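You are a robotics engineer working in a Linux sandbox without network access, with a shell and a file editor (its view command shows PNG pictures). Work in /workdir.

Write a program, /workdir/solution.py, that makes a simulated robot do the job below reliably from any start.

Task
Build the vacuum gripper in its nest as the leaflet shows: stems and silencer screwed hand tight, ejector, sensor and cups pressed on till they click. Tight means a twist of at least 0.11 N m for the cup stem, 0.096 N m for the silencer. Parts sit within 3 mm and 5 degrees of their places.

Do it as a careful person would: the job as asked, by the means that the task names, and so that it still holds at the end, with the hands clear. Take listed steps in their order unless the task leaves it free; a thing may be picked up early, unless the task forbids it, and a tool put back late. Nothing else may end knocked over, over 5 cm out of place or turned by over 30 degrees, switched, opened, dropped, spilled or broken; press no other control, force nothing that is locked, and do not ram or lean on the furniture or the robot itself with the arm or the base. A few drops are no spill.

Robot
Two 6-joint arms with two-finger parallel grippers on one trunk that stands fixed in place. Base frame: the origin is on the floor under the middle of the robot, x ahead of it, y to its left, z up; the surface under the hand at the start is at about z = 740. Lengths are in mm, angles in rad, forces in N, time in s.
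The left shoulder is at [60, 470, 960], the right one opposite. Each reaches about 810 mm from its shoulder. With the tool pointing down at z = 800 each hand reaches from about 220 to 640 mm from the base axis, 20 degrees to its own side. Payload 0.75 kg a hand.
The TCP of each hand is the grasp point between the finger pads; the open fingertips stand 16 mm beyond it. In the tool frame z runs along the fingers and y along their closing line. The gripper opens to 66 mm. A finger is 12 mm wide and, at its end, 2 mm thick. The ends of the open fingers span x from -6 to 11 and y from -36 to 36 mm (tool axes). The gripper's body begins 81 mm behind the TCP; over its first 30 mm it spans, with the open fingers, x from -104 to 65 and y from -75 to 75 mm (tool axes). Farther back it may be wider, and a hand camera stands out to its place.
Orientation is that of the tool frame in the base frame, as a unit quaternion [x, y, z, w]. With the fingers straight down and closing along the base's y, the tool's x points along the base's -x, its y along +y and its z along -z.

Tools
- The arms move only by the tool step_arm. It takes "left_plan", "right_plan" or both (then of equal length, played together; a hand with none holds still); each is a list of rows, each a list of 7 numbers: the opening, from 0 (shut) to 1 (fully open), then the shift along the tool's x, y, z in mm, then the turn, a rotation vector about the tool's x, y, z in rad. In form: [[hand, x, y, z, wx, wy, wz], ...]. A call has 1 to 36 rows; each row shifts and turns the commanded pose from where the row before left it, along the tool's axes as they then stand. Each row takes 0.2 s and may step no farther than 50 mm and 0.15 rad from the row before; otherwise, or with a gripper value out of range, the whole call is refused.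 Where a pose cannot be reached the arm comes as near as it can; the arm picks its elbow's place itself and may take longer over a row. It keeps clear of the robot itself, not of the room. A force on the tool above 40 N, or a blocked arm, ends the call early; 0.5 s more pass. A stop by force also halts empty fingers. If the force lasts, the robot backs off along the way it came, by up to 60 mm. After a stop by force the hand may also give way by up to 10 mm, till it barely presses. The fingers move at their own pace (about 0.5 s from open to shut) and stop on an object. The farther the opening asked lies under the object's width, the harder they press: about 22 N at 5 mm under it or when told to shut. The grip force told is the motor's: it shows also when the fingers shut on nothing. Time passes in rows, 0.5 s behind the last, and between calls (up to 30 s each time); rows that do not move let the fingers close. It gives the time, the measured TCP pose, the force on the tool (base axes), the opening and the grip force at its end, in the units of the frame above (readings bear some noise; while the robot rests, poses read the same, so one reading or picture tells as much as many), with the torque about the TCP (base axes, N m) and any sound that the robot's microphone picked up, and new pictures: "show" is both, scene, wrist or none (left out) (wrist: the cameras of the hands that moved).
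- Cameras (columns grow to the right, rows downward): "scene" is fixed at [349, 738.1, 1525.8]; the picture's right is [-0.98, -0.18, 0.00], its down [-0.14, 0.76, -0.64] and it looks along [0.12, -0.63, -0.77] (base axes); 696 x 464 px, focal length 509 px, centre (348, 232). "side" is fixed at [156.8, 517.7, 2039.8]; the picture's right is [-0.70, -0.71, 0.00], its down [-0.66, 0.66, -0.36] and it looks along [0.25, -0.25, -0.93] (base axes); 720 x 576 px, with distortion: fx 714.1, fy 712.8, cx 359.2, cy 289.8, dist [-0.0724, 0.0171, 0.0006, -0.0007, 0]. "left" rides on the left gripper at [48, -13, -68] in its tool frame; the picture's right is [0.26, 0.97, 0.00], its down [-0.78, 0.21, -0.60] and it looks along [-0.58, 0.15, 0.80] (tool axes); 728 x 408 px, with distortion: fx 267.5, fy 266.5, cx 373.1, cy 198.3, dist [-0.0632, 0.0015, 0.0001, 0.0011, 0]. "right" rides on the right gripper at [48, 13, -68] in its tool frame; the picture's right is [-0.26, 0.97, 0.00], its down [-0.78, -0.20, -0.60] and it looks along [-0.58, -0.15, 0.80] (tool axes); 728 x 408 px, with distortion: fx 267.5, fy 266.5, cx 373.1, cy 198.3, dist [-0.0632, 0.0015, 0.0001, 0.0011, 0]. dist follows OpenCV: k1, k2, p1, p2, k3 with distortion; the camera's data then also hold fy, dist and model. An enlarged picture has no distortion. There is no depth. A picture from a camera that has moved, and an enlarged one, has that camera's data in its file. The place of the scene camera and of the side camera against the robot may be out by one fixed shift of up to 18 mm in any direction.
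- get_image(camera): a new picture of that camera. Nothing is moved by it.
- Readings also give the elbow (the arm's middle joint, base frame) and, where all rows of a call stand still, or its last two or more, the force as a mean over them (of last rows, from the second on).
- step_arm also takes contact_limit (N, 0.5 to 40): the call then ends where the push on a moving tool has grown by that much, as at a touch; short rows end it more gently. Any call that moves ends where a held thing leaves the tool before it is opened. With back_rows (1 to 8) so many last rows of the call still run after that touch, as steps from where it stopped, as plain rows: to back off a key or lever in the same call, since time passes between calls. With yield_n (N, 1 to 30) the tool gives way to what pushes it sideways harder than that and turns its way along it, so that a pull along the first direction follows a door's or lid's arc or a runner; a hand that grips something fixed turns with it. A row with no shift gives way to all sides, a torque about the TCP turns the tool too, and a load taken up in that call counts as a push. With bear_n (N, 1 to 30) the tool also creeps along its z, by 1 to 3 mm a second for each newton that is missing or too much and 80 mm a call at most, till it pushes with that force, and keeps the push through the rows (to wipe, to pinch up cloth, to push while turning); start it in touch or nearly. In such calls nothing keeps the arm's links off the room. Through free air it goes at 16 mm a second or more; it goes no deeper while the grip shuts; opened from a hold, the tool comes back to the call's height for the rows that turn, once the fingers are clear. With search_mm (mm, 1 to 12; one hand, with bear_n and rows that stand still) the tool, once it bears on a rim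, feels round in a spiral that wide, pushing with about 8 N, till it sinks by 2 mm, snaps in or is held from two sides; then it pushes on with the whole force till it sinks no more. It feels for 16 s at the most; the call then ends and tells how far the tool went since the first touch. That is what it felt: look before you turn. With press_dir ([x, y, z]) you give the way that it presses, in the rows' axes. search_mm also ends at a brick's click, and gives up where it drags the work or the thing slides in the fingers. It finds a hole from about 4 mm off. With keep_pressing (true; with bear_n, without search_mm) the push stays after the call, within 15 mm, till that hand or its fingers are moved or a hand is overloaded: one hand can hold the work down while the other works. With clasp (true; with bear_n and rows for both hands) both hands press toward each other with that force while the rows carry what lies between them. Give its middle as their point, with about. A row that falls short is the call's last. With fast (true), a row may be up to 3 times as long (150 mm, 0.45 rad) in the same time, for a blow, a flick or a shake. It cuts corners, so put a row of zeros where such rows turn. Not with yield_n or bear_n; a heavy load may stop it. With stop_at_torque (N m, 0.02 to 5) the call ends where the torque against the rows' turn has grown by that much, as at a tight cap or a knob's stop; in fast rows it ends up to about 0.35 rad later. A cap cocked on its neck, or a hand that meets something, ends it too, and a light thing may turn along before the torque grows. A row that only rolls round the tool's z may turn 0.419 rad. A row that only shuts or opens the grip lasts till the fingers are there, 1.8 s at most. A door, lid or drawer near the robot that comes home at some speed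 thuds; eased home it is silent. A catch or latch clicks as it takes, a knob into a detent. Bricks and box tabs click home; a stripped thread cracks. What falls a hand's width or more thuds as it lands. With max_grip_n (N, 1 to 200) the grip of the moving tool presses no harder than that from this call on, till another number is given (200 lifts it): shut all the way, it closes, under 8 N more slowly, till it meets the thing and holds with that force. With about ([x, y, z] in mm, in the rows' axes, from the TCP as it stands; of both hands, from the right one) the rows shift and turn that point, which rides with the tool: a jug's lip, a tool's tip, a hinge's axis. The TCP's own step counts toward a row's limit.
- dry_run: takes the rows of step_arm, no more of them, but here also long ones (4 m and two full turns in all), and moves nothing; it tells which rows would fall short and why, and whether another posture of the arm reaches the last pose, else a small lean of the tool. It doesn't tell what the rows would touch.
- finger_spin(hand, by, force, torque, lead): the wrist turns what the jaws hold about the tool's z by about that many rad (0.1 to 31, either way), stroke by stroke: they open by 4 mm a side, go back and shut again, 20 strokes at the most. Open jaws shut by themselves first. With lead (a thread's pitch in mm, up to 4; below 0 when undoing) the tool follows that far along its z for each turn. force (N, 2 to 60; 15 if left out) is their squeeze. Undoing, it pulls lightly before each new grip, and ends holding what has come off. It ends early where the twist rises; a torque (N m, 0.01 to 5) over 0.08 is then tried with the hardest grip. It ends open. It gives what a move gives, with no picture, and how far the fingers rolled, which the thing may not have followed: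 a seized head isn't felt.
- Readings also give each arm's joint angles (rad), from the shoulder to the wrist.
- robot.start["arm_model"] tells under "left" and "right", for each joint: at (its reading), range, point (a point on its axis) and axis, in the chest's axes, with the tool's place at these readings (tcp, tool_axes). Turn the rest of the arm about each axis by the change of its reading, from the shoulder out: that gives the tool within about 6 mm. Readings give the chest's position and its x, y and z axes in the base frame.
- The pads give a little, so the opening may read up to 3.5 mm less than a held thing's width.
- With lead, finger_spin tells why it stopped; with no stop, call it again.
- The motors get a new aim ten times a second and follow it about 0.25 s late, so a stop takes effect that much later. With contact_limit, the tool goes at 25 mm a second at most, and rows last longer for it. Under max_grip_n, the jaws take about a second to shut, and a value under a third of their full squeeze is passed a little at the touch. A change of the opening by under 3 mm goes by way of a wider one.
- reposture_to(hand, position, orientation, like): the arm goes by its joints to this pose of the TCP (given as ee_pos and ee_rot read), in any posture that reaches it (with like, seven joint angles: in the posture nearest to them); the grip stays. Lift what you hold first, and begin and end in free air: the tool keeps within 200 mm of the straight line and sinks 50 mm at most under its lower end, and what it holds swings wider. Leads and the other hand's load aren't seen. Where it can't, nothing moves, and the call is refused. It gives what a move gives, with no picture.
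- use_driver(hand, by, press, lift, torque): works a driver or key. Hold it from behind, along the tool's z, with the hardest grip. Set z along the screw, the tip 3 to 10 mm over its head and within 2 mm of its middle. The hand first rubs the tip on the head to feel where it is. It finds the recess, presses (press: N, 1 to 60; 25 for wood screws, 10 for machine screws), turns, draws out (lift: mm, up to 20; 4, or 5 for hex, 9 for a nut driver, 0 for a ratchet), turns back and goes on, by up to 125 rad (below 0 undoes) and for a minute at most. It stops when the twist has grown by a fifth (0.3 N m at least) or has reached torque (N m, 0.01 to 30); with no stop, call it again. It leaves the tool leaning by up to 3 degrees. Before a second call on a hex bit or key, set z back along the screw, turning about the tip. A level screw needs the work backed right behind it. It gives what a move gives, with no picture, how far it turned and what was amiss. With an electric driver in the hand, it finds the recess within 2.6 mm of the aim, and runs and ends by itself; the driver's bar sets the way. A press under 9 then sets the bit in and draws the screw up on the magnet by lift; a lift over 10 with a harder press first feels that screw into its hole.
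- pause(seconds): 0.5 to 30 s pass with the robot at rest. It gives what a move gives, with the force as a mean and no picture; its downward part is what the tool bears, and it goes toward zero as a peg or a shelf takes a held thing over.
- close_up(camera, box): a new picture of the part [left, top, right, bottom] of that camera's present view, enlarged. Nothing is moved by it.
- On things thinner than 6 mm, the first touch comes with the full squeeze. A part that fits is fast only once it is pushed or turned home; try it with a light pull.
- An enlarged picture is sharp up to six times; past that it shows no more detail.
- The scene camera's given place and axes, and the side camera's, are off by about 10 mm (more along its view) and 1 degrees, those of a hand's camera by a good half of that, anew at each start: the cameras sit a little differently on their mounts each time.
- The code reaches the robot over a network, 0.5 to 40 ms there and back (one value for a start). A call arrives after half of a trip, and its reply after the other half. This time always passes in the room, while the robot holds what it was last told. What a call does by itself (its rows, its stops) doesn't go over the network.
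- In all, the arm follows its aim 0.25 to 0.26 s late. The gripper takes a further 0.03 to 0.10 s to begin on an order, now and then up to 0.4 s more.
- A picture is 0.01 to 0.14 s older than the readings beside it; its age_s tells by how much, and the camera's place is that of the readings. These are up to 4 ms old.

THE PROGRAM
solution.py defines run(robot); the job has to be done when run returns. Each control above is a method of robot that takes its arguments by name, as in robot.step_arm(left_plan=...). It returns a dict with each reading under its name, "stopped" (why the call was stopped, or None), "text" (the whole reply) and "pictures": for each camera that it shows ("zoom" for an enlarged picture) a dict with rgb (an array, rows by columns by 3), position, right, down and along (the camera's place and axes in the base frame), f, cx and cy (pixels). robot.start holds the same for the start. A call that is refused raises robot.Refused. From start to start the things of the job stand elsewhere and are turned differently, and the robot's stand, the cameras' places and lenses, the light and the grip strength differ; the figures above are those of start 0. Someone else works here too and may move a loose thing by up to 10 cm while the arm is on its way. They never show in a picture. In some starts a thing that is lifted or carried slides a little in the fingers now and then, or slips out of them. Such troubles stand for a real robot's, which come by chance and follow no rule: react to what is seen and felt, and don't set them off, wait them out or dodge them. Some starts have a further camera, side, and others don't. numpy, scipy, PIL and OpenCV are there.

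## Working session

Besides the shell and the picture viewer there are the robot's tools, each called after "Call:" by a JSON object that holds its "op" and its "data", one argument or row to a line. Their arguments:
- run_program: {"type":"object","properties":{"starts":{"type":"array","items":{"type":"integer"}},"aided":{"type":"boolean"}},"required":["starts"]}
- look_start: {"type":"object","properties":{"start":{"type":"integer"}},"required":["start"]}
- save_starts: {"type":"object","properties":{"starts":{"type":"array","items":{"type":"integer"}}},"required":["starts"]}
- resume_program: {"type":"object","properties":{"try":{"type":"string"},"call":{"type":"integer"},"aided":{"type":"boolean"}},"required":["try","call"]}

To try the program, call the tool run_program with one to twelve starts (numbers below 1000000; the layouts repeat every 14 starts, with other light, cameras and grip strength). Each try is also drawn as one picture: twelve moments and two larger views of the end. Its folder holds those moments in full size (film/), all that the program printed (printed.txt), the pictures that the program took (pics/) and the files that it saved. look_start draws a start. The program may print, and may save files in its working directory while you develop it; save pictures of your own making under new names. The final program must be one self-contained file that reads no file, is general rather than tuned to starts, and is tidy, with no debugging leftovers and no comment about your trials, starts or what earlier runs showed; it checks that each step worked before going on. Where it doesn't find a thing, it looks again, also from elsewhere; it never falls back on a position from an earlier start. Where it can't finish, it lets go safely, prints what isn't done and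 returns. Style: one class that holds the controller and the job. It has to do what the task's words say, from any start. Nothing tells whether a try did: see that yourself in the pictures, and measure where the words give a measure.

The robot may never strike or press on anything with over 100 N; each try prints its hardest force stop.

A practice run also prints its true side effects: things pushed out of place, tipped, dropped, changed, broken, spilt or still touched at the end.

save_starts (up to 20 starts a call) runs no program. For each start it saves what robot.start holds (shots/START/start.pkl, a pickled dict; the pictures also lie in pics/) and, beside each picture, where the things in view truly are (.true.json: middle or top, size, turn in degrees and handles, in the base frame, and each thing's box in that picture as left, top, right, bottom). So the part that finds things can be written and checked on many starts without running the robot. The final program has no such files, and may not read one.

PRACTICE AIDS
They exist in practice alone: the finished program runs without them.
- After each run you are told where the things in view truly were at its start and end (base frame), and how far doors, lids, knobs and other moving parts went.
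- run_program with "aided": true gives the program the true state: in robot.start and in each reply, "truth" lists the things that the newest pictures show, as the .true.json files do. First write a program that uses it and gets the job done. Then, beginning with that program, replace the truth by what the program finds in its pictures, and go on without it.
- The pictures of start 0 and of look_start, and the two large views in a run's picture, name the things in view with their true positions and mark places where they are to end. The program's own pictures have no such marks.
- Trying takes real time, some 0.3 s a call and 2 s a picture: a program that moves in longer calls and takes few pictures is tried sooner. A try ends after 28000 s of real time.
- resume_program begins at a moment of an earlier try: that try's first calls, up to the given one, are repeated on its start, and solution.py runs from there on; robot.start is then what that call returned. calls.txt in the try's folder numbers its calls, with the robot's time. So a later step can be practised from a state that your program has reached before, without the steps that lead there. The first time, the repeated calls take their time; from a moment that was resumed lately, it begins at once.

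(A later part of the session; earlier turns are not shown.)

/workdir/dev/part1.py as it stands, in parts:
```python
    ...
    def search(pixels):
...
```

```bash
cd /workdir; cat > /tmp/tr.py <<'E'
import sys,re
for k in sys.argv[2:]:
    print('===',k)
    L=[l.rstrip() for l in open(f'/workdir/runs/{sys.argv[1]}_start{k}/dev.txt') if not re.search(r'guide|fingers .*\[|senses|held real|  mouth|press|calibrated|nothing at|recover|put aside (left|right)|thud|\?\?',l)]
    cyc=[];cur=[]
    for l in L:
        if 'CYCLE' in l: cyc.append(cur);cur=[]
        cur.append(l)
    cyc.append(cur); ok=0
    for c in cyc[1:]:
        if any(re.search('TROUBLE|-> False|GAVE|trouble',l) for l in c):
            for l in c: print(re.sub(r'/\d\.\d\d/\d+','',l)[:170].replace('identify','id').replace('.0]',']').replace('.0 ',' '))
        else: ok+=1
    print('clean cycles',ok,'of',len(cyc)-1)
E
python3 /tmp/tr.py 048 8 10 1
```

```text
=== 8
#136 t185 CYCLE cup real 348
#140 t188  id left cup [503.2 -101.8 773] cup:0.86 [503.9 -94.1 773.4] tilt 0 head 0 [492, -101, 773] y-103 t0 z[758, 787]
#140 t188  put aside -> False
#146 t197  id right cup [490.9 -98.5 773] cup:0.84 [487.8 -101.5 774.1] tilt 0 head 0 [492, -101, 773] y-103 t0 z[758, 787]
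#149 t201  take right own 0 lean 0 turn -0
#158 t211  taken w 31.3 cup:0.78 cup:0.76 [0.9 -0.1 -0.8 0.3 0.8 -0] [0.7 0.5 -0.9] [493, -103, 827] y-104 t1 z[812, 842]
#175 t229  set down [380 -20 754.8] tilt 0 head 0 cup:0.75
#175 t229  put aside -> True
#180 t238  id left cup [392.6 -12.4 773] cup:0.75 [394.7 -14.5 755.9] tilt 0 head 0 [384, -19, 755] y-90 t0 z[740, 769]
#180 t238  take left own 20 lean 20 turn 0
#193 t251  taken w 31 cup:0.81 cup:0.89 [0.6 -0.1 -0.8 0.3 -0.7 -0.1] [-0.8 -0 -0.4] [384, -20, 811] y-89 t0 z[797, 826]
#195 t256 DROPPED cup f 0.00 [517.1 -21.2 802.6]
#344 t485 CYCLE stem real 751
#348 t489  id left stem [630.2 260 773] stem:0.43 sile:0.42 False [629, 244, 751] y147 t90 z[736, 766]
#349 t489  id left stem [567.1 324.9 773] stem:0.75 sile:0.33 [570.8 327.8 754.7] tilt 52 head -22 [564, 319, 756] y-78 t52 z[731, 781]
#352 t508  leaning [570.8 327.8 754.7] tilt 52 head -22 -> [570.7 327.2 756] tilt 51 head -22 stem:0.83 [564, 319, 756] y-78 t52 z[731, 781]
#355 t512  take left own 159 lean -20 turn -96
#378 t536  taken w 40.3 stem:0.65 stem:0.50 [-1.7 -7 2.5 -2.7 -0 4.4] [-0.9 -0.6 -0.2] [568, 318, 811] y-74 t50 z[786, 836]
#378 t536 TROUBLE the stem is not seen in the fingers
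#383 t548 DROPPED stem f 0.40 [500.7 231.3 898.3]
#383 t548 CYCLE cup real 833
#392 t560  id right cup [476.6 -166.1 773] cup:0.58 [479.8 -166.5 776.6] tilt 32 head 174 [477, -166, 773] y-103 t0 z[758, 787]
#395 t572  leaning [479.8 -166.5 776.6] tilt 32 head 174 -> [479.8 -166.5 776.6] tilt 32 head 174 cup:0.36 [477, -166, 773] y-103 t0 z[758, 787]
#398 t577  take right own 0 lean -32 turn 138
#401 t582  taken w 56 cup:0.18 None None [477, -166, 773] y-103 t0 z[758, 787]
#401 t582 TROUBLE the cup is no longer there
#407 t592  id right cup [476.2 -163 773] cup:0.81 [473.2 -165.4 772.8] tilt 0 head 0 [477, -166, 773] y-103 t0 z[758, 787]
#410 t595  take right own 0 lean 0 turn -0
#420 t606  taken w 31.9 cup:0.79 cup:0.80 [-0.4 0.1 -0.7 0.1 -0.4 -0] [0.1 -0.4 0.1] [479, -166, 831] y-103 t1 z[816, 846]
#434 t621  set down [380 0 754.8] tilt 0 head 0 cup:0.76
#434 t621  put aside -> True
#439 t631  id left cup [393.2 7.2 773] cup:0.76 [395.5 5.2 755.8] tilt 0 head 0 [385, 1, 755] y-84 t0 z[740, 769]
#439 t631  take left own 45 lean 45 turn -28
#455 t647  taken w 31.6 cup:0.81 cup:0.86 [-2.1 -0.5 -0.9 0.6 -1.1 -0.6] [-1.3 0.4 -0.3] [384, 1, 811] y-84 t0 z[797, 826]
#457 t652 DROPPED cup f 0.58 [593.6 28.9 909.8]
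#457 t652 CYCLE cup real 969
#461 t655  id left cup [572.8 -12.2 773] cup:0.82 [584.5 -27.7 755.4] tilt 180 head 0 [573, -35, 755] y4 t180 z[740, 769]
#461 t655  put aside -> False
#467 t664  id right cup [557.3 -42.8 773] cup:0.87 [569 -34.3 754.2] tilt 180 head 0 [573, -35, 755] y4 t180 z[740, 769]
#467 t664  put aside -> False
#478 t682  id right cup [517.1 -169.8 773] cup:0.90 [531.6 -168.3 752.9] tilt 66 head 154 [536, -169, 754] y-112 t66 z[729, 779]
#481 t693  take right own 50 lean -16 turn 121
#490 t705  taken w 32.2 cup:0.87 cup:0.87 [1.3 -0 -0.7 0.4 0.3 -0.5] [-0.6 -0.5 0.6] [538, -168, 809] y-112 t66 z[784, 835]
#505 t725  set down [380 -20 754.8] tilt 0 head 0 cup:0.82
#505 t725  put aside -> True
#510 t735  id left cup [395.4 -10.8 773] cup:0.77 [397.4 -12.9 756] tilt 0 head 0 [387, -17, 755] y141 t0 z[740, 769]
#510 t735  take left own 20 lean 20 turn 0
#519 t745  taken w 29.9 cup:0.80 cup:0.90 [2.4 0.3 -0.6 -0.9 -0.6 0.3] [-0.6 0.3 -0.4] [384, -18, 812] y147 t2 z[796, 827]
#521 t749 DROPPED cup f 0.00 [504.7 -36.4 837.9]
#576 t822 CYCLE stem real 1169
#580 t824  id left stem [556.4 213.5 773] stem:0.41 sile:0.24 False [574, 221, 751] y104 t90 z[735, 766]
#584 t840  id left stem [512.6 371.3 773] stem:0.47 sile:0.29 [528.3 366.3 763.4] tilt 38 head 139 [526, 364, 751] y162 t90 z[736, 766]
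#587 t855  leaning [528.3 366.3 763.4] tilt 38 head 139 -> [528.3 366.3 763.4] tilt 38 head 139 stem:0.45 [526, 364, 751] y162 t90 z[736, 766]
#587 t855  take left own 40 lean 2 turn 151
#602 t872  taken w 31.6 stem:0.44 None None [527, 365, 752] y-163 t116 z[729, 775]
#602 t872 TROUBLE the fingers missed the stem
#608 t884  id left stem [521.7 367.9 773] stem:0.69 sile:0.44 [532.1 367.1 750.5] tilt 90 head 84 [526, 359, 751] y173 t90 z[735, 766]
#611 t899  take left own -94 lean -0 turn 6
#624 t913  taken w 40.3 stem:0.76 stem:0.71 [0.9 -0.2 0.2 0.6 -0 0.4] [-0.3 -0.5 -0.6] [528, 359, 804] y173 t90 z[789, 820]
#639 t931  set down [380 0 751] tilt 90 head 150 stem:0.82
#639 t931  put aside -> True
#642 t936  id left stem [378 3 773] stem:0.71 sile:0.45 [381.8 -3.7 750.9] tilt 90 head 150 [371, -8, 751] y-121 t90 z[735, 766]
#642 t936  take left own 50 lean -40 turn -154
#652 t962  taken w 20.3 stem:0.67 stem:0.74 [1.2 -0.1 -0.5 0.1 0.6 -0.1] [-2 0.8 0.2] [370, -8, 805] y-121 t90 z[790, 821]
#655 t976 DROPPED stem f 0.00 [482.1 363.1 806.5]
#744 t1166 CYCLE cup real 1709
#748 t1169  id left cup [609.6 8.9 773] cup:0.69 [610.7 1.7 755] tilt 180 head 0 [625, -32, 755] y-109 t180 z[740, 769]
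#748 t1169  put aside -> False
#754 t1188  id right cup [577.7 -32.6 773] cup:0.25 False [573, -35, 755] y4 t180 z[740, 769]
#761 t1209  id right cup [578.9 -35.5 773] cup:0.28 False [573, -35, 755] y4 t180 z[740, 769]
#765 t1224  id right cup [461 -226.8 773] cup:0.74 [457.5 -229.8 772.5] tilt 0 head 0 [462, -230, 773] y-103 t0 z[758, 787]
#768 t1228  take right own 0 lean 0 turn -0
#778 t1239  taken w 31.9 cup:0.73 cup:0.79 [0.1 0.2 -0.1 -0.2 -0.7 0] [0.9 -0 -0] [462, -230, 773] y-103 t0 z[758, 787]
#792 t1255  set down [380 0 754.8] tilt 0 head 0 cup:0.78
#792 t1255  put aside -> True
#797 t1264  id left cup [393.1 6.8 773] cup:0.74 [395.3 4.6 756] tilt 0 head 0 [573, -35, 755] y4 t180 z[740, 769]
#797 t1264  take left own 20 lean 20 turn 0
#813 t1279  taken w 29.9 cup:0.80 cup:0.89 [0 -0.1 -0.3 0.2 -1.2 -0.1] [-0.9 -0 -0.5] [573, -35, 755] y4 t180 z[740, 769]
#815 t1283 DROPPED cup f 0.01 [483.8 3.3 890.5]
clean cycles 12 of 18
=== 10
#74 t96 CYCLE stem real 172
#78 t99  id left stem [574.9 296.6 773] stem:0.59 sile:0.34 [588.9 296.9 749.9] tilt 90 head 2 [584, 301, 751] y93 t90 z[736, 766]
#81 t114  take left own -90 lean -0 turn -159
#90 t127  taken w 20.7 stem:0.60 stem:0.71 [0 -0 0.2 0 -0.7 0.1] [-2.4 1.1 0.1] [582, 301, 806] y93 t90 z[791, 821]
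#106 t150  set down [320 0 751] tilt 90 head 150 stem:0.60
#106 t150  put aside -> True
#109 t152  id left stem [319 7.1 773] stem:0.62 sile:0.31 [323.1 -2.1 749.8] tilt 91 head 150 [320, 3, 751] y-119 t90 z[737, 764]
#109 t152  take left own 50 lean -41 turn -149
#150 t340  taken w 0 stem:0.62 None None [320, 3, 751] y-119 t90 z[737, 764]
#150 t340 TROUBLE the fingers missed the stem
#157 t353  id left stem [318.4 8.5 773] stem:0.62 sile:0.33 [322.3 -0.3 748.6] tilt 91 head 150 [320, 3, 751] y-119 t90 z[737, 764]
#157 t353  take left own 50 lean -41 turn -149
#218 t657  taken w 0 stem:0.59 None None [320, 3, 751] y-119 t90 z[737, 764]
#218 t657 TROUBLE the fingers missed the stem
#225 t669  id left stem [314.6 4.7 773] stem:0.59 sile:0.30 [322.5 0.3 749.6] tilt 90 head 150 [320, 3, 751] y-119 t90 z[737, 764]
#225 t669  take left own 50 lean -40 turn -148
#259 t825  taken w 0 stem:0.63 None None [320, 3, 751] y-119 t90 z[737, 764]
#259 t825 TROUBLE the fingers missed the stem
#259 t825 GAVE UP
#313 t900 CYCLE cup real 943
#317 t903  id left cup [447.9 -4.4 773] cup:0.79 [447.3 -12.2 753.6] tilt 77 head -73 [445, -9, 754] y-160 t77 z[731, 778]
#320 t913  put aside -> False
#326 t922  id right cup [441.5 -18.8 773] cup:0.90 [445.3 -10.6 754] tilt 77 head -72 [445, -9, 754] y-160 t77 z[731, 778]
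#329 t932  take right own 50 lean -27 turn -122
#352 t961  taken w 34.3 cup:0.85 cup:0.26 [-3.5 -5.4 7.3 3.6 -8.9 -4.3] [0.3 -1.9 0.3] [447, -3, 807] y-171 t62 z[780, 834]
#352 t961 TROUBLE the cup is not seen in the fingers
#360 t975  id left cup [411.9 34.3 773] cup:0.60 [410.7 36.2 773.4] tilt 0 head 0 [408, 39, 773] y-91 t0 z[758, 787]
#360 t975  take left own 20 lean 20 turn -8
#369 t994  taken w 30.8 cup:0.70 cup:0.77 [0.7 0.4 0.9 -0.5 -0.2 0.2] [-0.4 0.1 -0.6] [406, 40, 827] y-90 t0 z[812, 842]
#372 t999 DROPPED cup f 0.00 [302 48 812.5]
#377 t1008 drop trouble the cup is not seen in the fingers
#404 t1040  set down [445.5 -12.5 754.4] tilt 76 head -72 cup:0.28
#404 t1040 CYCLE cup real 1139
#409 t1047  id left cup [443.8 3 773] cup:0.68 [449.9 -3.1 752.1] tilt 66 head -73 [447, 1, 754] y-167 t66 z[729, 779]
#412 t1058  take left own -1 lean -0 turn 68
#423 t1071  taken w 26.9 cup:0.85 cup:0.75 [2.1 -1.6 2.8 4 0 -3.3] [-0.3 1.5 0.8] [448, -2, 808] y-164 t63 z[782, 834]
#437 t1094  set down [300 -60 755] tilt 76 head 30 cup:0.74
#437 t1094  put aside -> True
#440 t1101  id left cup [300.8 -57.6 773] cup:0.82 [302.4 -67.1 752] tilt 66 head 33 [300, -63, 754] y-62 t66 z[729, 779]
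#443 t1117  put aside -> False
#449 t1125  id right cup [297.9 -70.6 773] cup:0.85 [300.8 -65 753.4] tilt 66 head 33 [300, -63, 754] y-62 t66 z[729, 779]
#452 t1141  put aside -> False
#458 t1150  id left cup [410.2 -101 773] cup:0.66 [406.8 -97.7 772.3] tilt 0 head 0 [405, -94, 773] y-95 t0 z[758, 787]
#461 t1154  put aside -> False
#467 t1162  id right cup [407.1 -92.5 773] cup:0.79 [404.4 -96 773.6] tilt 0 head 0 [405, -94, 773] y-95 t0 z[758, 787]
#470 t1166  put aside -> False
#482 t1185  id left cup [405.1 96.9 773] cup:0.64 [403.2 101.5 775] tilt 0 head 0 [401, 104, 773] y-91 t0 z[758, 787]
#482 t1185  take left own 20 lean 20 turn 0
#494 t1198  taken w 31.6 cup:0.74 cup:0.74 [-0.5 -0.2 -0.5 0.3 -0.2 -0.1] [0.4 -0.1 -2.4] [400, 104, 830] y-91 t0 z[815, 845]
#497 t1202 DROPPED cup f 0.95 [516.9 68 871.5]
#497 t1202 CYCLE cup real 1379
#501 t1205  id left cup [549.5 51.8 773] cup:0.71 [533.4 64.1 806.9] tilt 56 head -39 [531, 68, 807] y-123 t57 z[781, 832]
#504 t1222  leaning [533.4 64.1 806.9] tilt 56 head -39 -> [533.7 64.4 806.5] tilt 57 head -39 cup:0.70 [531, 68, 807] y-123 t57 z[781, 832]
#507 t1225  put aside -> False
#513 t1234  id right cup [551.3 86.9 773] cup:0.90 [531.2 65.2 807.3] tilt 57 head -39 [531, 68, 807] y-123 t57 z[781, 832]
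#516 t1250  leaning [531.2 65.2 807.3] tilt 57 head -39 -> [532.3 64.5 806.8] tilt 56 head -39 cup:0.86 [531, 68, 807] y-123 t57 z[781, 832]
#516 t1250  put aside -> False
#522 t1260  id left cup [404.5 -101.4 773] cup:0.72 [406 -96.3 771.7] tilt 0 head 0 [405, -94, 773] y-95 t0 z[758, 787]
#522 t1260  take left own 45 lean 45 turn -20
#533 t1274  taken w 30 cup:0.70 cup:0.77 [0.5 -0.8 0.1 0.7 -1.1 -0.7] [0.8 -0.2 0.9] [404, -94, 831] y-97 t2 z[815, 846]
#536 t1278 DROPPED cup f 0.00 [292.8 47.1 846.3]
#538 t1282 CYCLE cup real 1510
#542 t1286  id left cup [307.1 81.9 773] cup:0.78 [310.5 74.6 752] tilt 66 head 45 [307, 78, 754] y-108 t66 z[729, 779]
#545 t1302  put aside -> False
#551 t1312  id right cup [305.1 70.8 773] cup:0.81 [307.9 76.7 752.9] tilt 66 head 46 [307, 78, 754] y-108 t66 z[729, 779]
#554 t1326  put aside -> False
#560 t1335  id left cup [260.4 105.3 773] cup:0.58 [264.7 100.5 751.8] tilt 22 head 147 [259, 100, 755] y-160 t180 z[740, 769]
#563 t1353  leaning [264.7 100.5 751.8] tilt 22 head 147 -> [264.7 100.5 751.8] tilt 22 head 147 cup:0.31 [259, 100, 755] y-160 t180 z[740, 769]
#563 t1353  take left own 20 lean -2 turn -152
#566 t1359  taken w 56.2 cup:0.21 None None [259, 100, 755] y-160 t180 z[740, 769]
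#566 t1359 TROUBLE the cup is no longer there
#572 t1370  id left cup [256 108.6 773] cup:0.72 [261.8 97.3 753.2] tilt 180 head 0 [259, 100, 755] y-160 t180 z[740, 769]
#575 t1376  put aside -> False
#581 t1386  id right cup [255 88.9 773] cup:0.76 [259.5 98.7 753.2] tilt 180 head 0 [259, 100, 755] y-160 t180 z[740, 769]
#581 t1386  put aside -> False
#587 t1397  id left cup [304.7 85.1 773] cup:0.78 [310.4 74.4 752] tilt 66 head 45 [307, 78, 754] y-108 t66 z[729, 779]
#590 t1409  put aside -> False
#596 t1419  id right cup [304.8 70.8 773] cup:0.84 [307.8 76.7 752.8] tilt 66 head 46 [307, 78, 754] y-108 t66 z[729, 779]
#599 t1432  put aside -> False
#605 t1440  id left cup [301.6 -48.1 773] cup:0.85 [302.1 -67.4 752.3] tilt 66 head 33 [300, -63, 754] y-62 t66 z[729, 779]
#608 t1453  put aside -> False
#614 t1462  id right cup [297.9 -69.7 773] cup:0.85 [300.7 -65.1 753.5] tilt 66 head 33 [300, -63, 754] y-62 t66 z[729, 779]
#617 t1472  put aside -> False
#623 t1481  id left cup [585 68.4 773] cup:0.29 False [531, 68, 807] y-123 t57 z[781, 832]
#635 t1509  id left cup [543.8 50.8 773] cup:0.81 [533.8 63.8 806.2] tilt 57 head -40 [531, 68, 807] y-123 t57 z[781, 832]
#638 t1519  leaning [533.8 63.8 806.2] tilt 57 head -40 -> [533.7 64.4 806.6] tilt 57 head -39 cup:0.71 [531, 68, 807] y-123 t57 z[781, 832]
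#641 t1522  put aside -> False
#647 t1531  id right cup [551.7 87.2 773] cup:0.90 [531 65 807.5] tilt 57 head -39 [531, 68, 807] y-123 t57 z[781, 832]
#650 t1544  leaning [531 65 807.5] tilt 57 head -39 -> [532.3 64.9 807] tilt 56 head -39 cup:0.87 [531, 68, 807] y-123 t57 z[781, 832]
#650 t1544  put aside -> False
#659 t1558  id left cup [590.3 16.1 773] cup:0.19 False [531, 68, 807] y-123 t57 z[781, 832]
#666 t1571  id left cup [568.6 20.8 773] cup:0.81 [534 63 805.8] tilt 57 head -39 [531, 68, 807] y-123 t57 z[781, 832]
#669 t1581  leaning [534 63 805.8] tilt 57 head -39 -> [533.6 64.2 807] tilt 56 head -39 cup:0.73 [531, 68, 807] y-123 t57 z[781, 832]
#672 t1584  put aside -> False
#744 t1665 TROUBLE no cup is found within reach
#750 t1673  id left cup [555 65.6 773] cup:0.85 [534 64.2 806.5] tilt 57 head -39 [531, 68, 807] y-123 t57 z[781, 832]
#753 t1683  leaning [534 64.2 806.5] tilt 57 head -39 -> [533.6 64.1 806.6] tilt 56 head -40 cup:0.74 [531, 68, 807] y-123 t57 z[781, 832]
#756 t1686  put aside -> False
#768 t1703  id left cup [305.2 82.1 773] cup:0.76 [310.3 75.4 752.4] tilt 66 head 45 [307, 78, 754] y-108 t66 z[729, 779]
#771 t1714  put aside -> False
#777 t1723  id right cup [309.6 70.8 773] cup:0.84 [307 76.5 753.4] tilt 66 head 46 [307, 78, 754] y-108 t66 z[729, 779]
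#780 t1734  put aside -> False
#786 t1743  id left cup [256 100.2 773] cup:0.56 [267.3 94.1 731.6] tilt 0 head 0 [259, 100, 755] y-160 t180 z[740, 769]
#786 t1743  take left own 20 lean 20 turn 33
#789 t1754  taken w 56.2 cup:0.36 None None [259, 100, 755] y-160 t180 z[740, 769]
#789 t1754 TROUBLE the cup is no longer there
#789 t1754 GAVE UP
clean cycles 3 of 8
=== 1
#201 t342 CYCLE sensor real 644
#205 t344  id left sensor [625.1 175 773] sens:0.68 [656.7 160.7 747.2] tilt 90 head 132 [642, 149, 749] y41 t90 z[736, 761]
#205 t344  put aside -> False
#209 t359  id left sensor [563 435.9 773] sens:0.56 [565.3 441.8 746] tilt 88 head -15 [642, 149, 749] y41 t90 z[736, 761]
#212 t372  take left own -90 lean -2 turn 169
#216 t384  taken w 55.9 sens:0.36 None None [642, 149, 749] y41 t90 z[736, 761]
#216 t384 TROUBLE the sensor is no longer there
#222 t395  id left sensor [555.7 440.7 773] sens:0.49 [564.8 441.7 746.5] tilt 100 head -14 [642, 149, 749] y41 t90 z[736, 761]
#225 t408  take left own 110 lean 10 turn -10
#228 t413  taken w 55.9 sens:0.36 None None [642, 149, 749] y41 t90 z[736, 761]
#228 t413 TROUBLE the sensor is no longer there
#234 t420  id left sensor [556.2 433.6 773] sens:0.48 [564.6 442.3 746.5] tilt 100 head -12 [642, 149, 749] y41 t90 z[736, 761]
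#237 t433  take left own 110 lean 10 turn -8
#240 t438  taken w 55.9 sens:0.39 None None [642, 149, 749] y41 t90 z[736, 761]
#240 t438 TROUBLE the sensor is no longer there
#240 t438 GAVE UP
#369 t682 CYCLE silencer real 1110
#373 t690  id left silencer [538.3 226.9 773] stem:0.16 sile:0.29 False [519, 222, 803] y-103 t90 z[789, 817]
#374 t690  id left silencer [494.7 327.2 773] stem:0.73 sile:0.35 False [519, 222, 803] y-103 t90 z[789, 817]
#375 t690  id left silencer [480.5 380.6 773] stem:0.12 sile:0.48 [478.9 382.8 774.6] tilt 23 head -105 [519, 222, 803] y-103 t90 z[789, 817]
#378 t742  leaning [478.9 382.8 774.6] tilt 23 head -105 -> [477 388.8 774.7] tilt 0 head 0 sile:0.47 [519, 222, 803] y-103 t90 z[789, 817]
#378 t742  take left own 0 lean 0 turn 1
#387 t755  taken w 20.3 sile:0.48 None None [519, 222, 803] y-103 t90 z[789, 817]
#387 t755 TROUBLE the fingers missed the silencer
#393 t762  id left silencer [477.7 382.8 773] stem:0.76 sile:0.42 False [519, 222, 803] y-103 t90 z[789, 817]
#394 t762  id left silencer [470.2 429.7 773] stem:0.75 sile:0.29 False [519, 222, 803] y-103 t90 z[789, 817]
#395 t762  id left silencer [496.7 325.8 773] stem:0.80 sile:0.40 False [519, 222, 803] y-103 t90 z[789, 817]
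#396 t762  id left silencer [462.9 476.5 773] stem:0.67 sile:0.36 False [519, 222, 803] y-103 t90 z[789, 817]
#397 t762  id left silencer [559.9 334.4 773] stem:0.16 sile:0.28 False [519, 222, 803] y-103 t90 z[789, 817]
#407 t807  id left silencer [462.6 477 773] stem:0.79 sile:0.38 False [519, 222, 803] y-103 t90 z[789, 817]
#408 t807  id left silencer [490.3 323.2 773] stem:0.18 sile:0.45 False [519, 222, 803] y-103 t90 z[789, 817]
#412 t832  id left silencer [544.1 225.2 773] stem:0.16 sile:0.32 False [519, 222, 803] y-103 t90 z[789, 817]
#413 t832  id left silencer [495.3 326.5 773] stem:0.77 sile:0.36 False [519, 222, 803] y-103 t90 z[789, 817]
#414 t832  id left silencer [477.8 381.3 773] stem:0.77 sile:0.35 False [519, 222, 803] y-103 t90 z[789, 817]
#415 t832  id left silencer [470.6 428.2 773] stem:0.67 sile:0.31 False [519, 222, 803] y-103 t90 z[789, 817]
#416 t832  id left silencer [463.5 474.6 773] stem:0.71 sile:0.26 False [519, 222, 803] y-103 t90 z[789, 817]
#417 t832  id left silencer [563.2 326.7 773] stem:0.14 sile:0.29 False [519, 222, 803] y-103 t90 z[789, 817]
#421 t898  id left silencer [548.1 229.4 773] stem:0.17 sile:0.69 [531.1 231.4 803.1] tilt 90 head 167 [519, 222, 803] y-103 t90 z[789, 817]
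#424 t931  take left own 90 lean -0 turn -167
#433 t944  taken w 16.4 sile:0.49 sile:0.62 [-0.7 -0.2 -0.4 -0 4.8 0.1] [-1.3 1.1 -1.8] [519, 223, 856] y-103 t90 z[843, 870]
#448 t962  set down [380 20 749] tilt 90 head 150 sile:0.64
#448 t962  put aside -> True
#451 t968  id left silencer [374.4 26.6 773] stem:0.20 sile:0.63 [381.1 18.2 746.7] tilt 89 head 149 [366, 11, 749] y-120 t90 z[735, 763]
#451 t968  take left own 50 lean -39 turn -156
#461 t1013  taken w 16.4 sile:0.57 sile:0.67 [1.6 -0.1 -1.5 -0.1 2.8 0.1] [-1.1 1.7 -0.6] [366, 12, 804] y-120 t91 z[790, 818]
#463 t1021 DROPPED silencer f 0.69 [567.9 243.4 881.5]
#513 t1120 CYCLE ejector real 1950
#526 t1135  id left ejector [462 477.6 773] ejec:0.48 [474.6 476.9 754.2] tilt 27 head 170 [959, 441, 750] y-11 t86 z[736, 764]
#529 t1147  leaning [474.6 476.9 754.2] tilt 27 head 170 -> [474.6 476.9 754.2] tilt 27 head 170 ejec:0.26 [959, 441, 750] y-11 t86 z[736, 764]
#532 t1153  put aside -> False
#536 t1159  id left ejector [559.7 222.9 773] ejec:0.42 False [959, 441, 750] y-11 t86 z[736, 764]
#537 t1159  id left ejector [495 327 773] ejec:0.59 [500.9 332.9 754.8] tilt 20 head -132 [959, 441, 750] y-11 t86 z[736, 764]
#540 t1177  leaning [500.9 332.9 754.8] tilt 20 head -132 -> [500.9 332.9 754.8] tilt 20 head -132 ejec:0.41 [959, 441, 750] y-11 t86 z[736, 764]
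#543 t1182  take left own 50 lean 30 turn -114
#546 t1188  taken w 55.9 ejec:0.18 None None [959, 441, 750] y-11 t86 z[736, 764]
#546 t1188 TROUBLE the ejector is no longer there
#552 t1197  id left ejector [495.9 325.3 773] ejec:0.57 [506.5 321.3 754.4] tilt 25 head 149 [959, 441, 750] y-11 t86 z[736, 764]
#555 t1207  leaning [506.5 321.3 754.4] tilt 25 head 149 -> [506.5 321.3 754.4] tilt 25 head 149 ejec:0.28 [959, 441, 750] y-11 t86 z[736, 764]
#558 t1213  take left own 50 lean 25 turn 167
#562 t1227  taken w 55.9 ejec:0.19 None None [959, 441, 750] y-11 t86 z[736, 764]
#562 t1227 TROUBLE the ejector is no longer there
#568 t1237  id left ejector [495.7 326.8 773] ejec:0.56 [505.1 331.1 754.6] tilt 22 head -153 [959, 441, 750] y-11 t86 z[736, 764]
#571 t1248  leaning [505.1 331.1 754.6] tilt 22 head -153 -> [505.1 331.1 754.6] tilt 22 head -153 ejec:0.33 [959, 441, 750] y-11 t86 z[736, 764]
#574 t1253  take left own 50 lean 28 turn -135
#577 t1260  taken w 55.9 ejec:0.23 None None [959, 441, 750] y-11 t86 z[736, 764]
#577 t1260 TROUBLE the ejector is no longer there
#577 t1260 GAVE UP
clean cycles 9 of 12
```

```bash
cd /workdir; python3 /tmp/tr.py 048 7 3 12 11
```

```text
=== 7
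#124 t257 CYCLE ejector real 529
#128 t260  id left ejector [623.3 268.1 773] ejec:0.55 [637.3 265.6 758.2] tilt 180 head 0 [635, 266, 758] y-28 t180 z[740, 777]
#128 t260  put aside -> False
#132 t270  id left ejector [537.1 301.6 773] ejec:0.26 False [635, 266, 758] y-28 t180 z[740, 777]
#139 t284  id left ejector [538.6 300.5 773] ejec:0.32 False [635, 266, 758] y-28 t180 z[740, 777]
#143 t295  id left ejector [536.6 300.6 773] ejec:0.38 False [635, 266, 758] y-28 t180 z[740, 777]
#144 t295  id left ejector [419.1 224.3 773] ejec:0.38 False [635, 266, 758] y-28 t180 z[740, 777]
#145 t295  id left ejector [439 185.6 773] ejec:0.35 False [635, 266, 758] y-28 t180 z[740, 777]
#149 t325  id left ejector [385 263.8 773] ejec:0.47 [395.6 255.4 754] tilt 29 head 139 [635, 266, 758] y-28 t180 z[740, 777]
#152 t337  leaning [395.6 255.4 754] tilt 29 head 139 -> [395.6 255.4 754] tilt 29 head 139 ejec:0.30 [635, 266, 758] y-28 t180 z[740, 777]
#155 t342  put aside -> False
#159 t352  id left ejector [412 224 773] ejec:0.67 [419.5 217.3 754.5] tilt 24 head 139 [635, 266, 758] y-28 t180 z[740, 777]
#162 t364  leaning [419.5 217.3 754.5] tilt 24 head 139 -> [419.5 217.3 754.5] tilt 24 head 139 ejec:0.30 [635, 266, 758] y-28 t180 z[740, 777]
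#165 t369  put aside -> False
#169 t376  id left ejector [538 296.4 773] ejec:0.22 False [635, 266, 758] y-28 t180 z[740, 777]
#173 t387  id left ejector [359.6 304.4 773] ejec:0.36 False [635, 266, 758] y-28 t180 z[740, 777]
#174 t387  id left ejector [533.9 301.3 773] ejec:0.32 False [635, 266, 758] y-28 t180 z[740, 777]
#178 t405  id left ejector [438.4 182.9 773] ejec:0.66 [446.4 184.7 754.8] tilt 20 head -174 [635, 266, 758] y-28 t180 z[740, 777]
#181 t416  leaning [446.4 184.7 754.8] tilt 20 head -174 -> [446.4 184.7 754.8] tilt 20 head -174 ejec:0.42 [635, 266, 758] y-28 t180 z[740, 777]
#184 t421  put aside -> False
#188 t429  id left ejector [358.4 302.8 773] ejec:0.47 [373.2 301 754] tilt 30 head 169 [635, 266, 758] y-28 t180 z[740, 777]
#191 t440  leaning [373.2 301 754] tilt 30 head 169 -> [373.2 301 754] tilt 30 head 169 ejec:0.42 [635, 266, 758] y-28 t180 z[740, 777]
#194 t445  take left own 48 lean 20 turn -137
#197 t455  taken w 56.2 ejec:0.15 None None [635, 266, 758] y-28 t180 z[740, 777]
#197 t455 TROUBLE the ejector is no longer there
#203 t466  id left ejector [607.7 272.3 773] ejec:0.57 [637.8 265 758.7] tilt 180 head 0 [635, 266, 758] y-28 t180 z[740, 777]
#203 t466  put aside -> False
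#207 t477  id left ejector [537.1 301.5 773] ejec:0.28 False [635, 266, 758] y-28 t180 z[740, 777]
#214 t494  id left ejector [538.5 300.6 773] ejec:0.34 False [635, 266, 758] y-28 t180 z[740, 777]
#218 t504  id left ejector [536.4 300.5 773] ejec:0.29 False [635, 266, 758] y-28 t180 z[740, 777]
#219 t504  id left ejector [418.7 224.1 773] ejec:0.37 False [635, 266, 758] y-28 t180 z[740, 777]
#220 t504  id left ejector [438.9 185.4 773] ejec:0.38 False [635, 266, 758] y-28 t180 z[740, 777]
#224 t529  id left ejector [358.9 302.5 773] ejec:0.31 False [635, 266, 758] y-28 t180 z[740, 777]
#225 t529  id left ejector [385.4 262.5 773] ejec:0.42 False [635, 266, 758] y-28 t180 z[740, 777]
#226 t529  id left ejector [411.8 222.5 773] ejec:0.52 [433.4 214.5 753.9] tilt 40 head 156 [635, 266, 758] y-28 t180 z[740, 777]
#229 t557  leaning [433.4 214.5 753.9] tilt 40 head 156 -> [433.4 214.5 753.9] tilt 40 head 156 ejec:0.22 [635, 266, 758] y-28 t180 z[740, 777]
#232 t562  take left own 47 lean 10 turn 166
#235 t573  taken w 56.2 ejec:0.16 None None [635, 266, 758] y-28 t180 z[740, 777]
#235 t573 TROUBLE the ejector is no longer there
#241 t583  id left ejector [611.2 262.3 773] ejec:0.59 [638.4 265.7 758.3] tilt 180 head 0 [635, 266, 758] y-28 t180 z[740, 777]
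#241 t583  put aside -> False
#245 t593  id left ejector [537.5 300.6 773] ejec:0.33 False [635, 266, 758] y-28 t180 z[740, 777]
#252 t609  id left ejector [539.1 299.4 773] ejec:0.19 False [635, 266, 758] y-28 t180 z[740, 777]
#256 t620  id left ejector [536.7 299.5 773] ejec:0.29 False [635, 266, 758] y-28 t180 z[740, 777]
#260 t631  id left ejector [385.4 263 773] ejec:0.62 [397.3 262.2 754.3] tilt 27 head 160 [635, 266, 758] y-28 t180 z[740, 777]
#263 t644  leaning [397.3 262.2 754.3] tilt 27 head 160 -> [397.3 262.2 754.3] tilt 27 head 160 ejec:0.31 [635, 266, 758] y-28 t180 z[740, 777]
#266 t650  take left own 48 lean 23 turn 167
#269 t663  taken w 56.2 ejec:0.22 None None [635, 266, 758] y-28 t180 z[740, 777]
#269 t663 TROUBLE the ejector is no longer there
#269 t663 GAVE UP
#328 t772 CYCLE stem real 1377
#332 t774  id left stem [573.8 169.2 773] stem:0.53 sile:0.42 [586.2 163.9 749.6] tilt 111 head 136 [562, 177, 805] y-43 t90 z[791, 819]
#335 t792  leaning [586.2 163.9 749.6] tilt 111 head 136 -> [586.2 163.9 749.6] tilt 111 head 136 stem:0.30 [562, 177, 805] y-43 t90 z[791, 819]
#335 t792  put aside -> False
#339 t798  id left stem [412.3 223.3 773] stem:0.81 sile:0.42 [412.8 223.2 769.9] tilt 0 head 0 [411, 224, 771] y-56 t0 z[750, 791]
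#339 t798  take left own 0 lean 0 turn 0
#348 t809  taken w 20.5 stem:0.74 stem:0.75 [0.4 0.2 0.5 -0.9 0.2 0] [-0.2 0.8 -0.3] [411, 222, 825] y-56 t1 z[804, 846]
#351 t814 DROPPED stem f 0.80 [508.5 178.3 885.6]
clean cycles 8 of 10
=== 3
#85 t110 CYCLE cup real 195
#89 t114  id left cup [603.3 -143.7 773] cup:0.80 [600.6 -137.7 774.1] tilt 0 head 0 [591, -127, 773] y-105 t0 z[758, 787]
#89 t114  put aside -> False
#95 t123  id right cup [599.6 -136.5 773] cup:0.70 [595.7 -139.5 773.4] tilt 0 head 0 [591, -127, 773] y-105 t0 z[758, 787]
#98 t128  take right own 15 lean 15 turn 4
#107 t138  taken w 31.9 cup:0.74 cup:0.75 [1.5 -0.1 1.6 0.2 0.1 -0] [0.3 -0.3 -0.4] [593, -127, 828] y-106 t0 z[814, 843]
#121 t155  set down [380 0 754.8] tilt 0 head 0 cup:0.72
#121 t155  put aside -> True
#126 t164  id left cup [381.8 4.8 773] cup:0.75 [383.9 2.4 755.3] tilt 0 head 0 [374, 11, 755] y-85 t0 z[740, 769]
#126 t164  take left own 35 lean 35 turn -20
#136 t177  taken w 31 cup:0.78 cup:0.88 [-0.1 -0.2 0.1 -0.1 -0.4 0.1] [-1.6 0.5 -0.2] [372, 10, 812] y-86 t0 z[798, 827]
#138 t181 DROPPED cup f 0.47 [473.1 40.8 897.4]
#162 t212 CYCLE stem real 385
#166 t216  id left stem [577.8 179.5 773] stem:0.54 sile:0.32 [581.4 177.6 762.7] tilt 91 head -41 [571, 187, 759] y-131 t90 z[745, 773]
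#166 t216  put aside -> False
#170 t232  id left stem [437.8 395.3 773] stem:0.83 sile:0.34 [439 395.4 770.3] tilt 0 head 0 [423, 403, 771] y-64 t0 z[750, 791]
#170 t232  take left own 5 lean 5 turn -16
#181 t244  taken w 20.6 stem:0.74 stem:0.75 [-0.7 -0.1 0.1 0.2 -0.3 -0] [-0.5 0 0.6] [424, 404, 826] y-64 t0 z[805, 846]
#184 t251 DROPPED stem f 0.00 [469.3 340.2 806.8]
#202 t274 CYCLE sensor real 491
#206 t277  id left sensor [623.3 293.8 773] sens:0.77 [649.6 271.6 748.8] tilt 90 head 130 [636, 281, 749] y-140 t90 z[736, 762]
#209 t295  take left own 70 lean -20 turn 147
#218 t310  taken w 16.5 sens:0.68 sens:0.83 [-2.1 0 1.7 -0 -0.5 0.1] [-2.5 0.2 0.6] [636, 281, 805] y-140 t90 z[792, 818]
#239 t340  set down [320 0 749] tilt 90 head 150 sens:0.87
#239 t340  put aside -> True
#242 t346  id left sensor [303.5 10.7 773] sens:0.75 [321.8 -5.6 748.4] tilt 90 head 153 [314, 2, 749] y-116 t90 z[736, 762]
#242 t346  take left own 50 lean -40 turn -145
#277 t524  taken w 0 sens:0.70 None None [314, 2, 749] y-116 t90 z[736, 762]
#277 t524 TROUBLE the fingers missed the sensor
#284 t537  id left sensor [302 11.4 773] sens:0.79 [322.1 -6.1 748.4] tilt 90 head 153 [314, 2, 749] y-116 t90 z[736, 762]
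#284 t537  take left own 55 lean -35 turn -145
#336 t784  taken w 0 sens:0.70 None None [314, 2, 749] y-116 t90 z[736, 762]
#336 t784 TROUBLE the fingers missed the sensor
#340 t790  id left sensor [297.6 8.1 773] sens:0.74 [322.2 -5.6 748.3] tilt 90 head 153 [314, 2, 749] y-116 t90 z[736, 762]
#340 t790  take left own 50 lean -40 turn -144
#385 t985  taken w 0 sens:0.73 None None [314, 2, 749] y-116 t90 z[736, 762]
#385 t985 TROUBLE the fingers missed the sensor
#385 t985 GAVE UP
clean cycles 9 of 12
=== 12
#85 t109 CYCLE cup real 202
#89 t112  id left cup [497.7 5.4 773] cup:0.79 [502 0.1 759.2] tilt 95 head 50 [519, 17, 759] y-39 t95 z[738, 780]
#92 t131  leaning [502 0.1 759.2] tilt 95 head 50 -> [501.8 0.3 758.8] tilt 95 head 50 cup:0.78 [519, 17, 759] y-39 t95 z[738, 780]
#92 t131  put aside -> False
#98 t142  id right cup [518.8 10.2 773] cup:0.90 [522.3 11.9 757.9] tilt 95 head 51 [519, 17, 759] y-39 t95 z[738, 780]
#101 t160  leaning [522.3 11.9 757.9] tilt 95 head 51 -> [522.7 11.3 759] tilt 95 head 51 cup:0.82 [519, 17, 759] y-39 t95 z[738, 780]
#101 t160  put aside -> False
#107 t171  id left cup [513.3 -53.2 773] cup:0.71 [510.7 -48.2 772.8] tilt 0 head 0 [529, -31, 773] y-82 t0 z[758, 787]
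#110 t174  take left own 35 lean 35 turn -16
#119 t184  taken w 30 cup:0.72 cup:0.86 [-1.7 -0.5 -0.8 0.3 -1 -0.2] [-1.1 0.4 -1.1] [528, -31, 829] y-83 t1 z[814, 844]
#135 t203  set down [380 0 754.8] tilt 0 head 0 cup:0.84
#135 t203  put aside -> True
#138 t206  id left cup [378.7 -0.7 773] cup:0.77 [380.9 -3.2 754.7] tilt 0 head 0 [399, 11, 755] y-48 t0 z[740, 769]
#138 t206  take left own 30 lean 30 turn 20
#149 t218  taken w 30.2 cup:0.72 cup:0.81 [-0.1 -0.8 -1.1 0.8 -0.7 -0.5] [0.1 0.3 -0.8] [398, 10, 811] y-51 t1 z[796, 826]
#151 t223 DROPPED cup f 0.06 [372.4 1.1 882.3]
#254 t379 CYCLE sensor real 665
#258 t382  id left sensor [389.2 15.8 773] sens:0.49 [379 -3.9 750.6] tilt 55 head -42 [443, 226, 749] y-147 t90 z[738, 760]
#261 t396  leaning [379 -3.9 750.6] tilt 55 head -42 -> [379 -3.9 750.6] tilt 55 head -42 sens:0.34 [443, 226, 749] y-147 t90 z[738, 760]
#264 t399  take left own -109 lean -9 turn -78
#267 t404  taken w 55.9 sens:0.29 None None [443, 226, 749] y-147 t90 z[738, 760]
#267 t404 TROUBLE the sensor is no longer there
#273 t413  id left sensor [431 186.9 773] sens:0.69 [431.4 210.3 748.5] tilt 91 head -57 [443, 226, 749] y-147 t90 z[738, 760]
#276 t423  take left own 78 lean -9 turn -110
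#286 t436  taken w 35.8 sens:0.68 sens:0.80 [0.4 1.5 -1.5 0.9 0 -0.6] [0.7 -0 -0.5] [442, 226, 805] y-146 t90 z[794, 816]
#302 t462  set down [300 -20 749] tilt 90 head 150 sens:0.78
#302 t462  put aside -> True
#305 t467  id left sensor [281.3 -4.7 773] sens:0.68 [299.6 -21.3 747.8] tilt 90 head 151 [319, -9, 749] y63 t90 z[737, 761]
#305 t467  take left own 50 lean -40 turn -144
#359 t748  taken w 0 sens:0.69 None None [319, -9, 749] y63 t90 z[737, 761]
#359 t748 TROUBLE the fingers missed the sensor
#364 t758  id left sensor [276 -6.1 773] sens:0.69 [300.3 -19.9 747.4] tilt 90 head 151 [319, -9, 749] y63 t90 z[737, 761]
#364 t758  take left own 50 lean -40 turn -143
#416 t1054  taken w 0 sens:0.70 None None [319, -9, 749] y63 t90 z[737, 761]
#416 t1054 TROUBLE the fingers missed the sensor
#416 t1054 GAVE UP
clean cycles 9 of 11
=== 11
#204 t364 CYCLE stem real 666
#208 t367  id left stem [494.2 355.1 773] stem:0.34 sile:0.19 False [487, 348, 771] y-78 t0 z[750, 791]
#209 t367  id left stem [639.5 171.4 773] stem:0.43 sile:0.34 False [487, 348, 771] y-78 t0 z[750, 791]
#210 t367  id left stem [512.8 384.8 773] stem:0.52 sile:0.30 [513.8 383.6 753] tilt 88 head 12 [477, 395, 771] y-78 t0 z[750, 791]
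#213 t390  take left own 174 lean -9 turn 113
#233 t419  taken w 0 stem:0.54 None None [483, 391, 771] y-71 t0 z[750, 791]
#233 t419 TROUBLE the fingers missed the stem
#239 t430  id left stem [473.2 395.1 773] stem:0.83 sile:0.41 [473.9 395.4 769.7] tilt 0 head 0 [474, 390, 771] y-54 t0 z[750, 791]
#239 t430  take left own 0 lean 0 turn -16
#250 t441  taken w 20.9 stem:0.75 stem:0.75 [-0.3 -0.2 0.4 1.2 0 -0] [-0.3 -0.1 0.1] [474, 390, 825] y-54 t1 z[804, 845]
#253 t446 DROPPED stem f 0.88 [479.1 159.8 901.1]
#253 t446 CYCLE stem real 783
#257 t449  id left stem [636.4 161.5 773] stem:0.28 sile:0.38 False [489, 164, 764] y-69 t52 z[740, 788]
#258 t449  id left stem [464.9 440.7 773] stem:0.48 sile:0.28 [469.8 461.5 751] tilt 120 head 61 [462, 442, 769] y-119 t79 z[750, 788]
#261 t474  leaning [469.8 461.5 751] tilt 120 head 61 -> [469.8 461.5 751] tilt 120 head 61 stem:0.39 [462, 442, 769] y-119 t79 z[750, 788]
#264 t480  take left own 90 lean -30 turn 65
#267 t485  taken w 56 stem:0.31 None None [462, 442, 769] y-119 t79 z[750, 788]
#267 t485 TROUBLE the stem is no longer there
#273 t494  id left stem [459.7 446.2 773] stem:0.72 sile:0.39 [461.2 447.2 768.5] tilt 79 head 141 [462, 442, 769] y-119 t79 z[750, 788]
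#276 t506  take left own 90 lean 11 turn 145
#286 t520  taken w 20.3 stem:0.67 stem:0.77 [-0 -0 -0.1 0 -0.2 0.1] [-1.3 0.2 -0.1] [461, 441, 824] y-119 t79 z[805, 844]
#303 t548  set down [440 60 751] tilt 90 head 165 stem:0.76
#303 t548  put aside -> True
#306 t554  id left stem [438 64 773] stem:0.74 sile:0.45 [443.2 57.6 749.5] tilt 90 head 165 [439, 52, 751] y-105 t90 z[735, 766]
#306 t554  take left own 50 lean -40 turn -148
#316 t575  taken w 20.3 stem:0.70 stem:0.70 [0.5 -0.1 -0.5 0.1 0.1 -0.1] [-1.2 1.6 -0.1] [440, 53, 807] y-105 t90 z[792, 823]
#318 t583 DROPPED stem f 0.48 [470.2 341.4 906.3]
#318 t583 CYCLE silencer real 966
#322 t588  id left silencer [479.1 349.5 773] stem:0.33 sile:0.43 False [647, 150, 758] y-88 t31 z[736, 779]
#323 t588  id left silencer [455.3 492.3 773] stem:0.34 sile:0.38 False [647, 150, 758] y-88 t31 z[736, 779]
#324 t588  id left silencer [673.3 160.3 773] stem:0.22 sile:0.38 False [647, 150, 758] y-88 t31 z[736, 779]
#325 t588  id left silencer [526.9 320.7 773] stem:0.23 sile:0.34 False [647, 150, 758] y-88 t31 z[736, 779]
#329 t692  id left silencer [642 173.1 773] stem:0.26 sile:0.74 [648.1 158.9 759] tilt 31 head -7 [647, 150, 758] y-88 t31 z[736, 779]
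#332 t724  leaning [648.1 158.9 759] tilt 31 head -7 -> [648.4 158.2 756.9] tilt 31 head -7 sile:0.70 [647, 150, 758] y-88 t31 z[736, 779]
#335 t731  take left own 53 lean 24 turn -5
#346 t743    !! step_arm None stopped in row 4 (left hand): the held thing left the tool; the commanded pose is now the measured one
#346 t743  taken w 0 sile:0.58 None None [656, 140, 749] y-147 t90 z[735, 763]
#346 t743 TROUBLE the left arm stopped: the silencer has left the fingers
#353 t752  id left silencer [646.9 153.8 773] stem:0.22 sile:0.61 [657.9 148.2 749.8] tilt 88 head -56 [656, 140, 749] y-147 t90 z[735, 763]
#353 t752  put aside -> False
#357 t782  id left silencer [544.5 323.9 773] stem:0.20 sile:0.53 [546.1 312.8 753.6] tilt 149 head -73 [656, 140, 749] y-147 t90 z[735, 763]
#360 t815  leaning [546.1 312.8 753.6] tilt 149 head -73 -> [546.1 312.8 753.6] tilt 149 head -73 sile:0.27 [656, 140, 749] y-147 t90 z[735, 763]
#360 t815  put aside -> False
#367 t824  id left silencer [455 493.6 773] stem:0.42 sile:0.46 False [656, 140, 749] y-147 t90 z[735, 763]
#368 t824  id left silencer [478.7 351.6 773] stem:0.28 sile:0.30 False [656, 140, 749] y-147 t90 z[735, 763]
#369 t824  id left silencer [517.2 333.5 773] stem:0.27 sile:0.43 False [656, 140, 749] y-147 t90 z[735, 763]
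#373 t912  id left silencer [479.6 349.2 773] stem:0.32 sile:0.47 [493.1 348.5 754.4] tilt 0 head 0 [656, 140, 749] y-147 t90 z[735, 763]
#376 t944  take left own 50 lean 50 turn -32
#379 t953  taken w 56 sile:0.17 None None [656, 140, 749] y-147 t90 z[735, 763]
#379 t953 TROUBLE the silencer is no longer there
#385 t963  id left silencer [479.7 348 773] stem:0.46 sile:0.59 [483.6 351.4 754.2] tilt 25 head -156 [656, 140, 749] y-147 t90 z[735, 763]
#388 t989  leaning [483.6 351.4 754.2] tilt 25 head -156 -> [483.6 351.4 754.2] tilt 25 head -156 sile:0.41 [656, 140, 749] y-147 t90 z[735, 763]
#391 t997  take left own 48 lean 25 turn -115
#394 t1004  taken w 56 sile:0.24 None None [656, 140, 749] y-147 t90 z[735, 763]
#394 t1004 TROUBLE the silencer is no longer there
#394 t1004 GAVE UP
#398 t1015 CYCLE ejector real 1891
#402 t1018  id left ejector [646.4 177 773] ejec:0.51 [652.5 156 752.1] tilt 64 head 3 [536, 317, 751] y-103 t90 z[738, 764]
#405 t1029  leaning [652.5 156 752.1] tilt 64 head 3 -> [652.5 156 752.1] tilt 64 head 3 ejec:0.41 [536, 317, 751] y-103 t90 z[738, 764]
#408 t1033  take left own -76 lean 9 turn -85
#411 t1037  taken w 56 ejec:0.28 None None [536, 317, 751] y-103 t90 z[738, 764]
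#411 t1037 TROUBLE the ejector is no longer there
#417 t1046  id left ejector [646.7 155 773] ejec:0.36 False [536, 317, 751] y-103 t90 z[738, 764]
#421 t1056  id left ejector [646.6 176.9 773] ejec:0.55 [650.9 163.5 755] tilt 64 head 3 [536, 317, 751] y-103 t90 z[738, 764]
#424 t1067  leaning [650.9 163.5 755] tilt 64 head 3 -> [650.9 163.5 755] tilt 64 head 3 ejec:0.43 [536, 317, 751] y-103 t90 z[738, 764]
#427 t1072  take left own 88 lean 26 turn 4
#430 t1075  taken w 56 ejec:0.18 None None [536, 317, 751] y-103 t90 z[738, 764]
#430 t1075 TROUBLE the ejector is no longer there
#436 t1082  id left ejector [528.8 318.1 773] ejec:0.43 False [536, 317, 751] y-103 t90 z[738, 764]
#437 t1082  id left ejector [646.1 148.3 773] ejec:0.30 False [536, 317, 751] y-103 t90 z[738, 764]
#438 t1082  id left ejector [482.9 345.8 773] ejec:0.43 False [536, 317, 751] y-103 t90 z[738, 764]
#439 t1082  id left ejector [459.5 487.6 773] ejec:0.30 False [536, 317, 751] y-103 t90 z[738, 764]
#443 t1115  id left ejector [459 496.6 773] ejec:0.41 False [536, 317, 751] y-103 t90 z[738, 764]
#450 t1127  id left ejector [530.4 322.5 773] ejec:0.32 False [536, 317, 751] y-103 t90 z[738, 764]
#451 t1127  id left ejector [455.8 492.8 773] ejec:0.43 False [536, 317, 751] y-103 t90 z[738, 764]
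#452 t1127  id left ejector [479.6 350.2 773] ejec:0.42 False [536, 317, 751] y-103 t90 z[738, 764]
#456 t1153  id left ejector [644.1 144.6 773] ejec:0.44 False [536, 317, 751] y-103 t90 z[738, 764]
#457 t1153  id left ejector [482.6 345.1 773] ejec:0.41 False [536, 317, 751] y-103 t90 z[738, 764]
#461 t1172  id left ejector [527.4 317.1 773] ejec:0.85 [536.9 323.5 751.1] tilt 90 head 167 [536, 317, 751] y-103 t90 z[738, 764]
#461 t1172  put aside -> False
#465 t1184  id left ejector [481.2 347.2 773] ejec:0.67 [479.7 355.3 748.8] tilt 73 head 13 [536, 317, 751] y-103 t90 z[738, 764]
#468 t1196  leaning [479.7 355.3 748.8] tilt 73 head 13 -> [479.7 355.3 748.8] tilt 73 head 13 ejec:0.44 [536, 317, 751] y-103 t90 z[738, 764]
#471 t1203  take left own 90 lean 17 turn 30
#492 t1231  taken w 26.6 ejec:0.43 None None [536, 317, 751] y-103 t90 z[738, 764]
#492 t1231 TROUBLE the fingers missed the ejector
#492 t1231 GAVE UP
clean cycles 6 of 10
```

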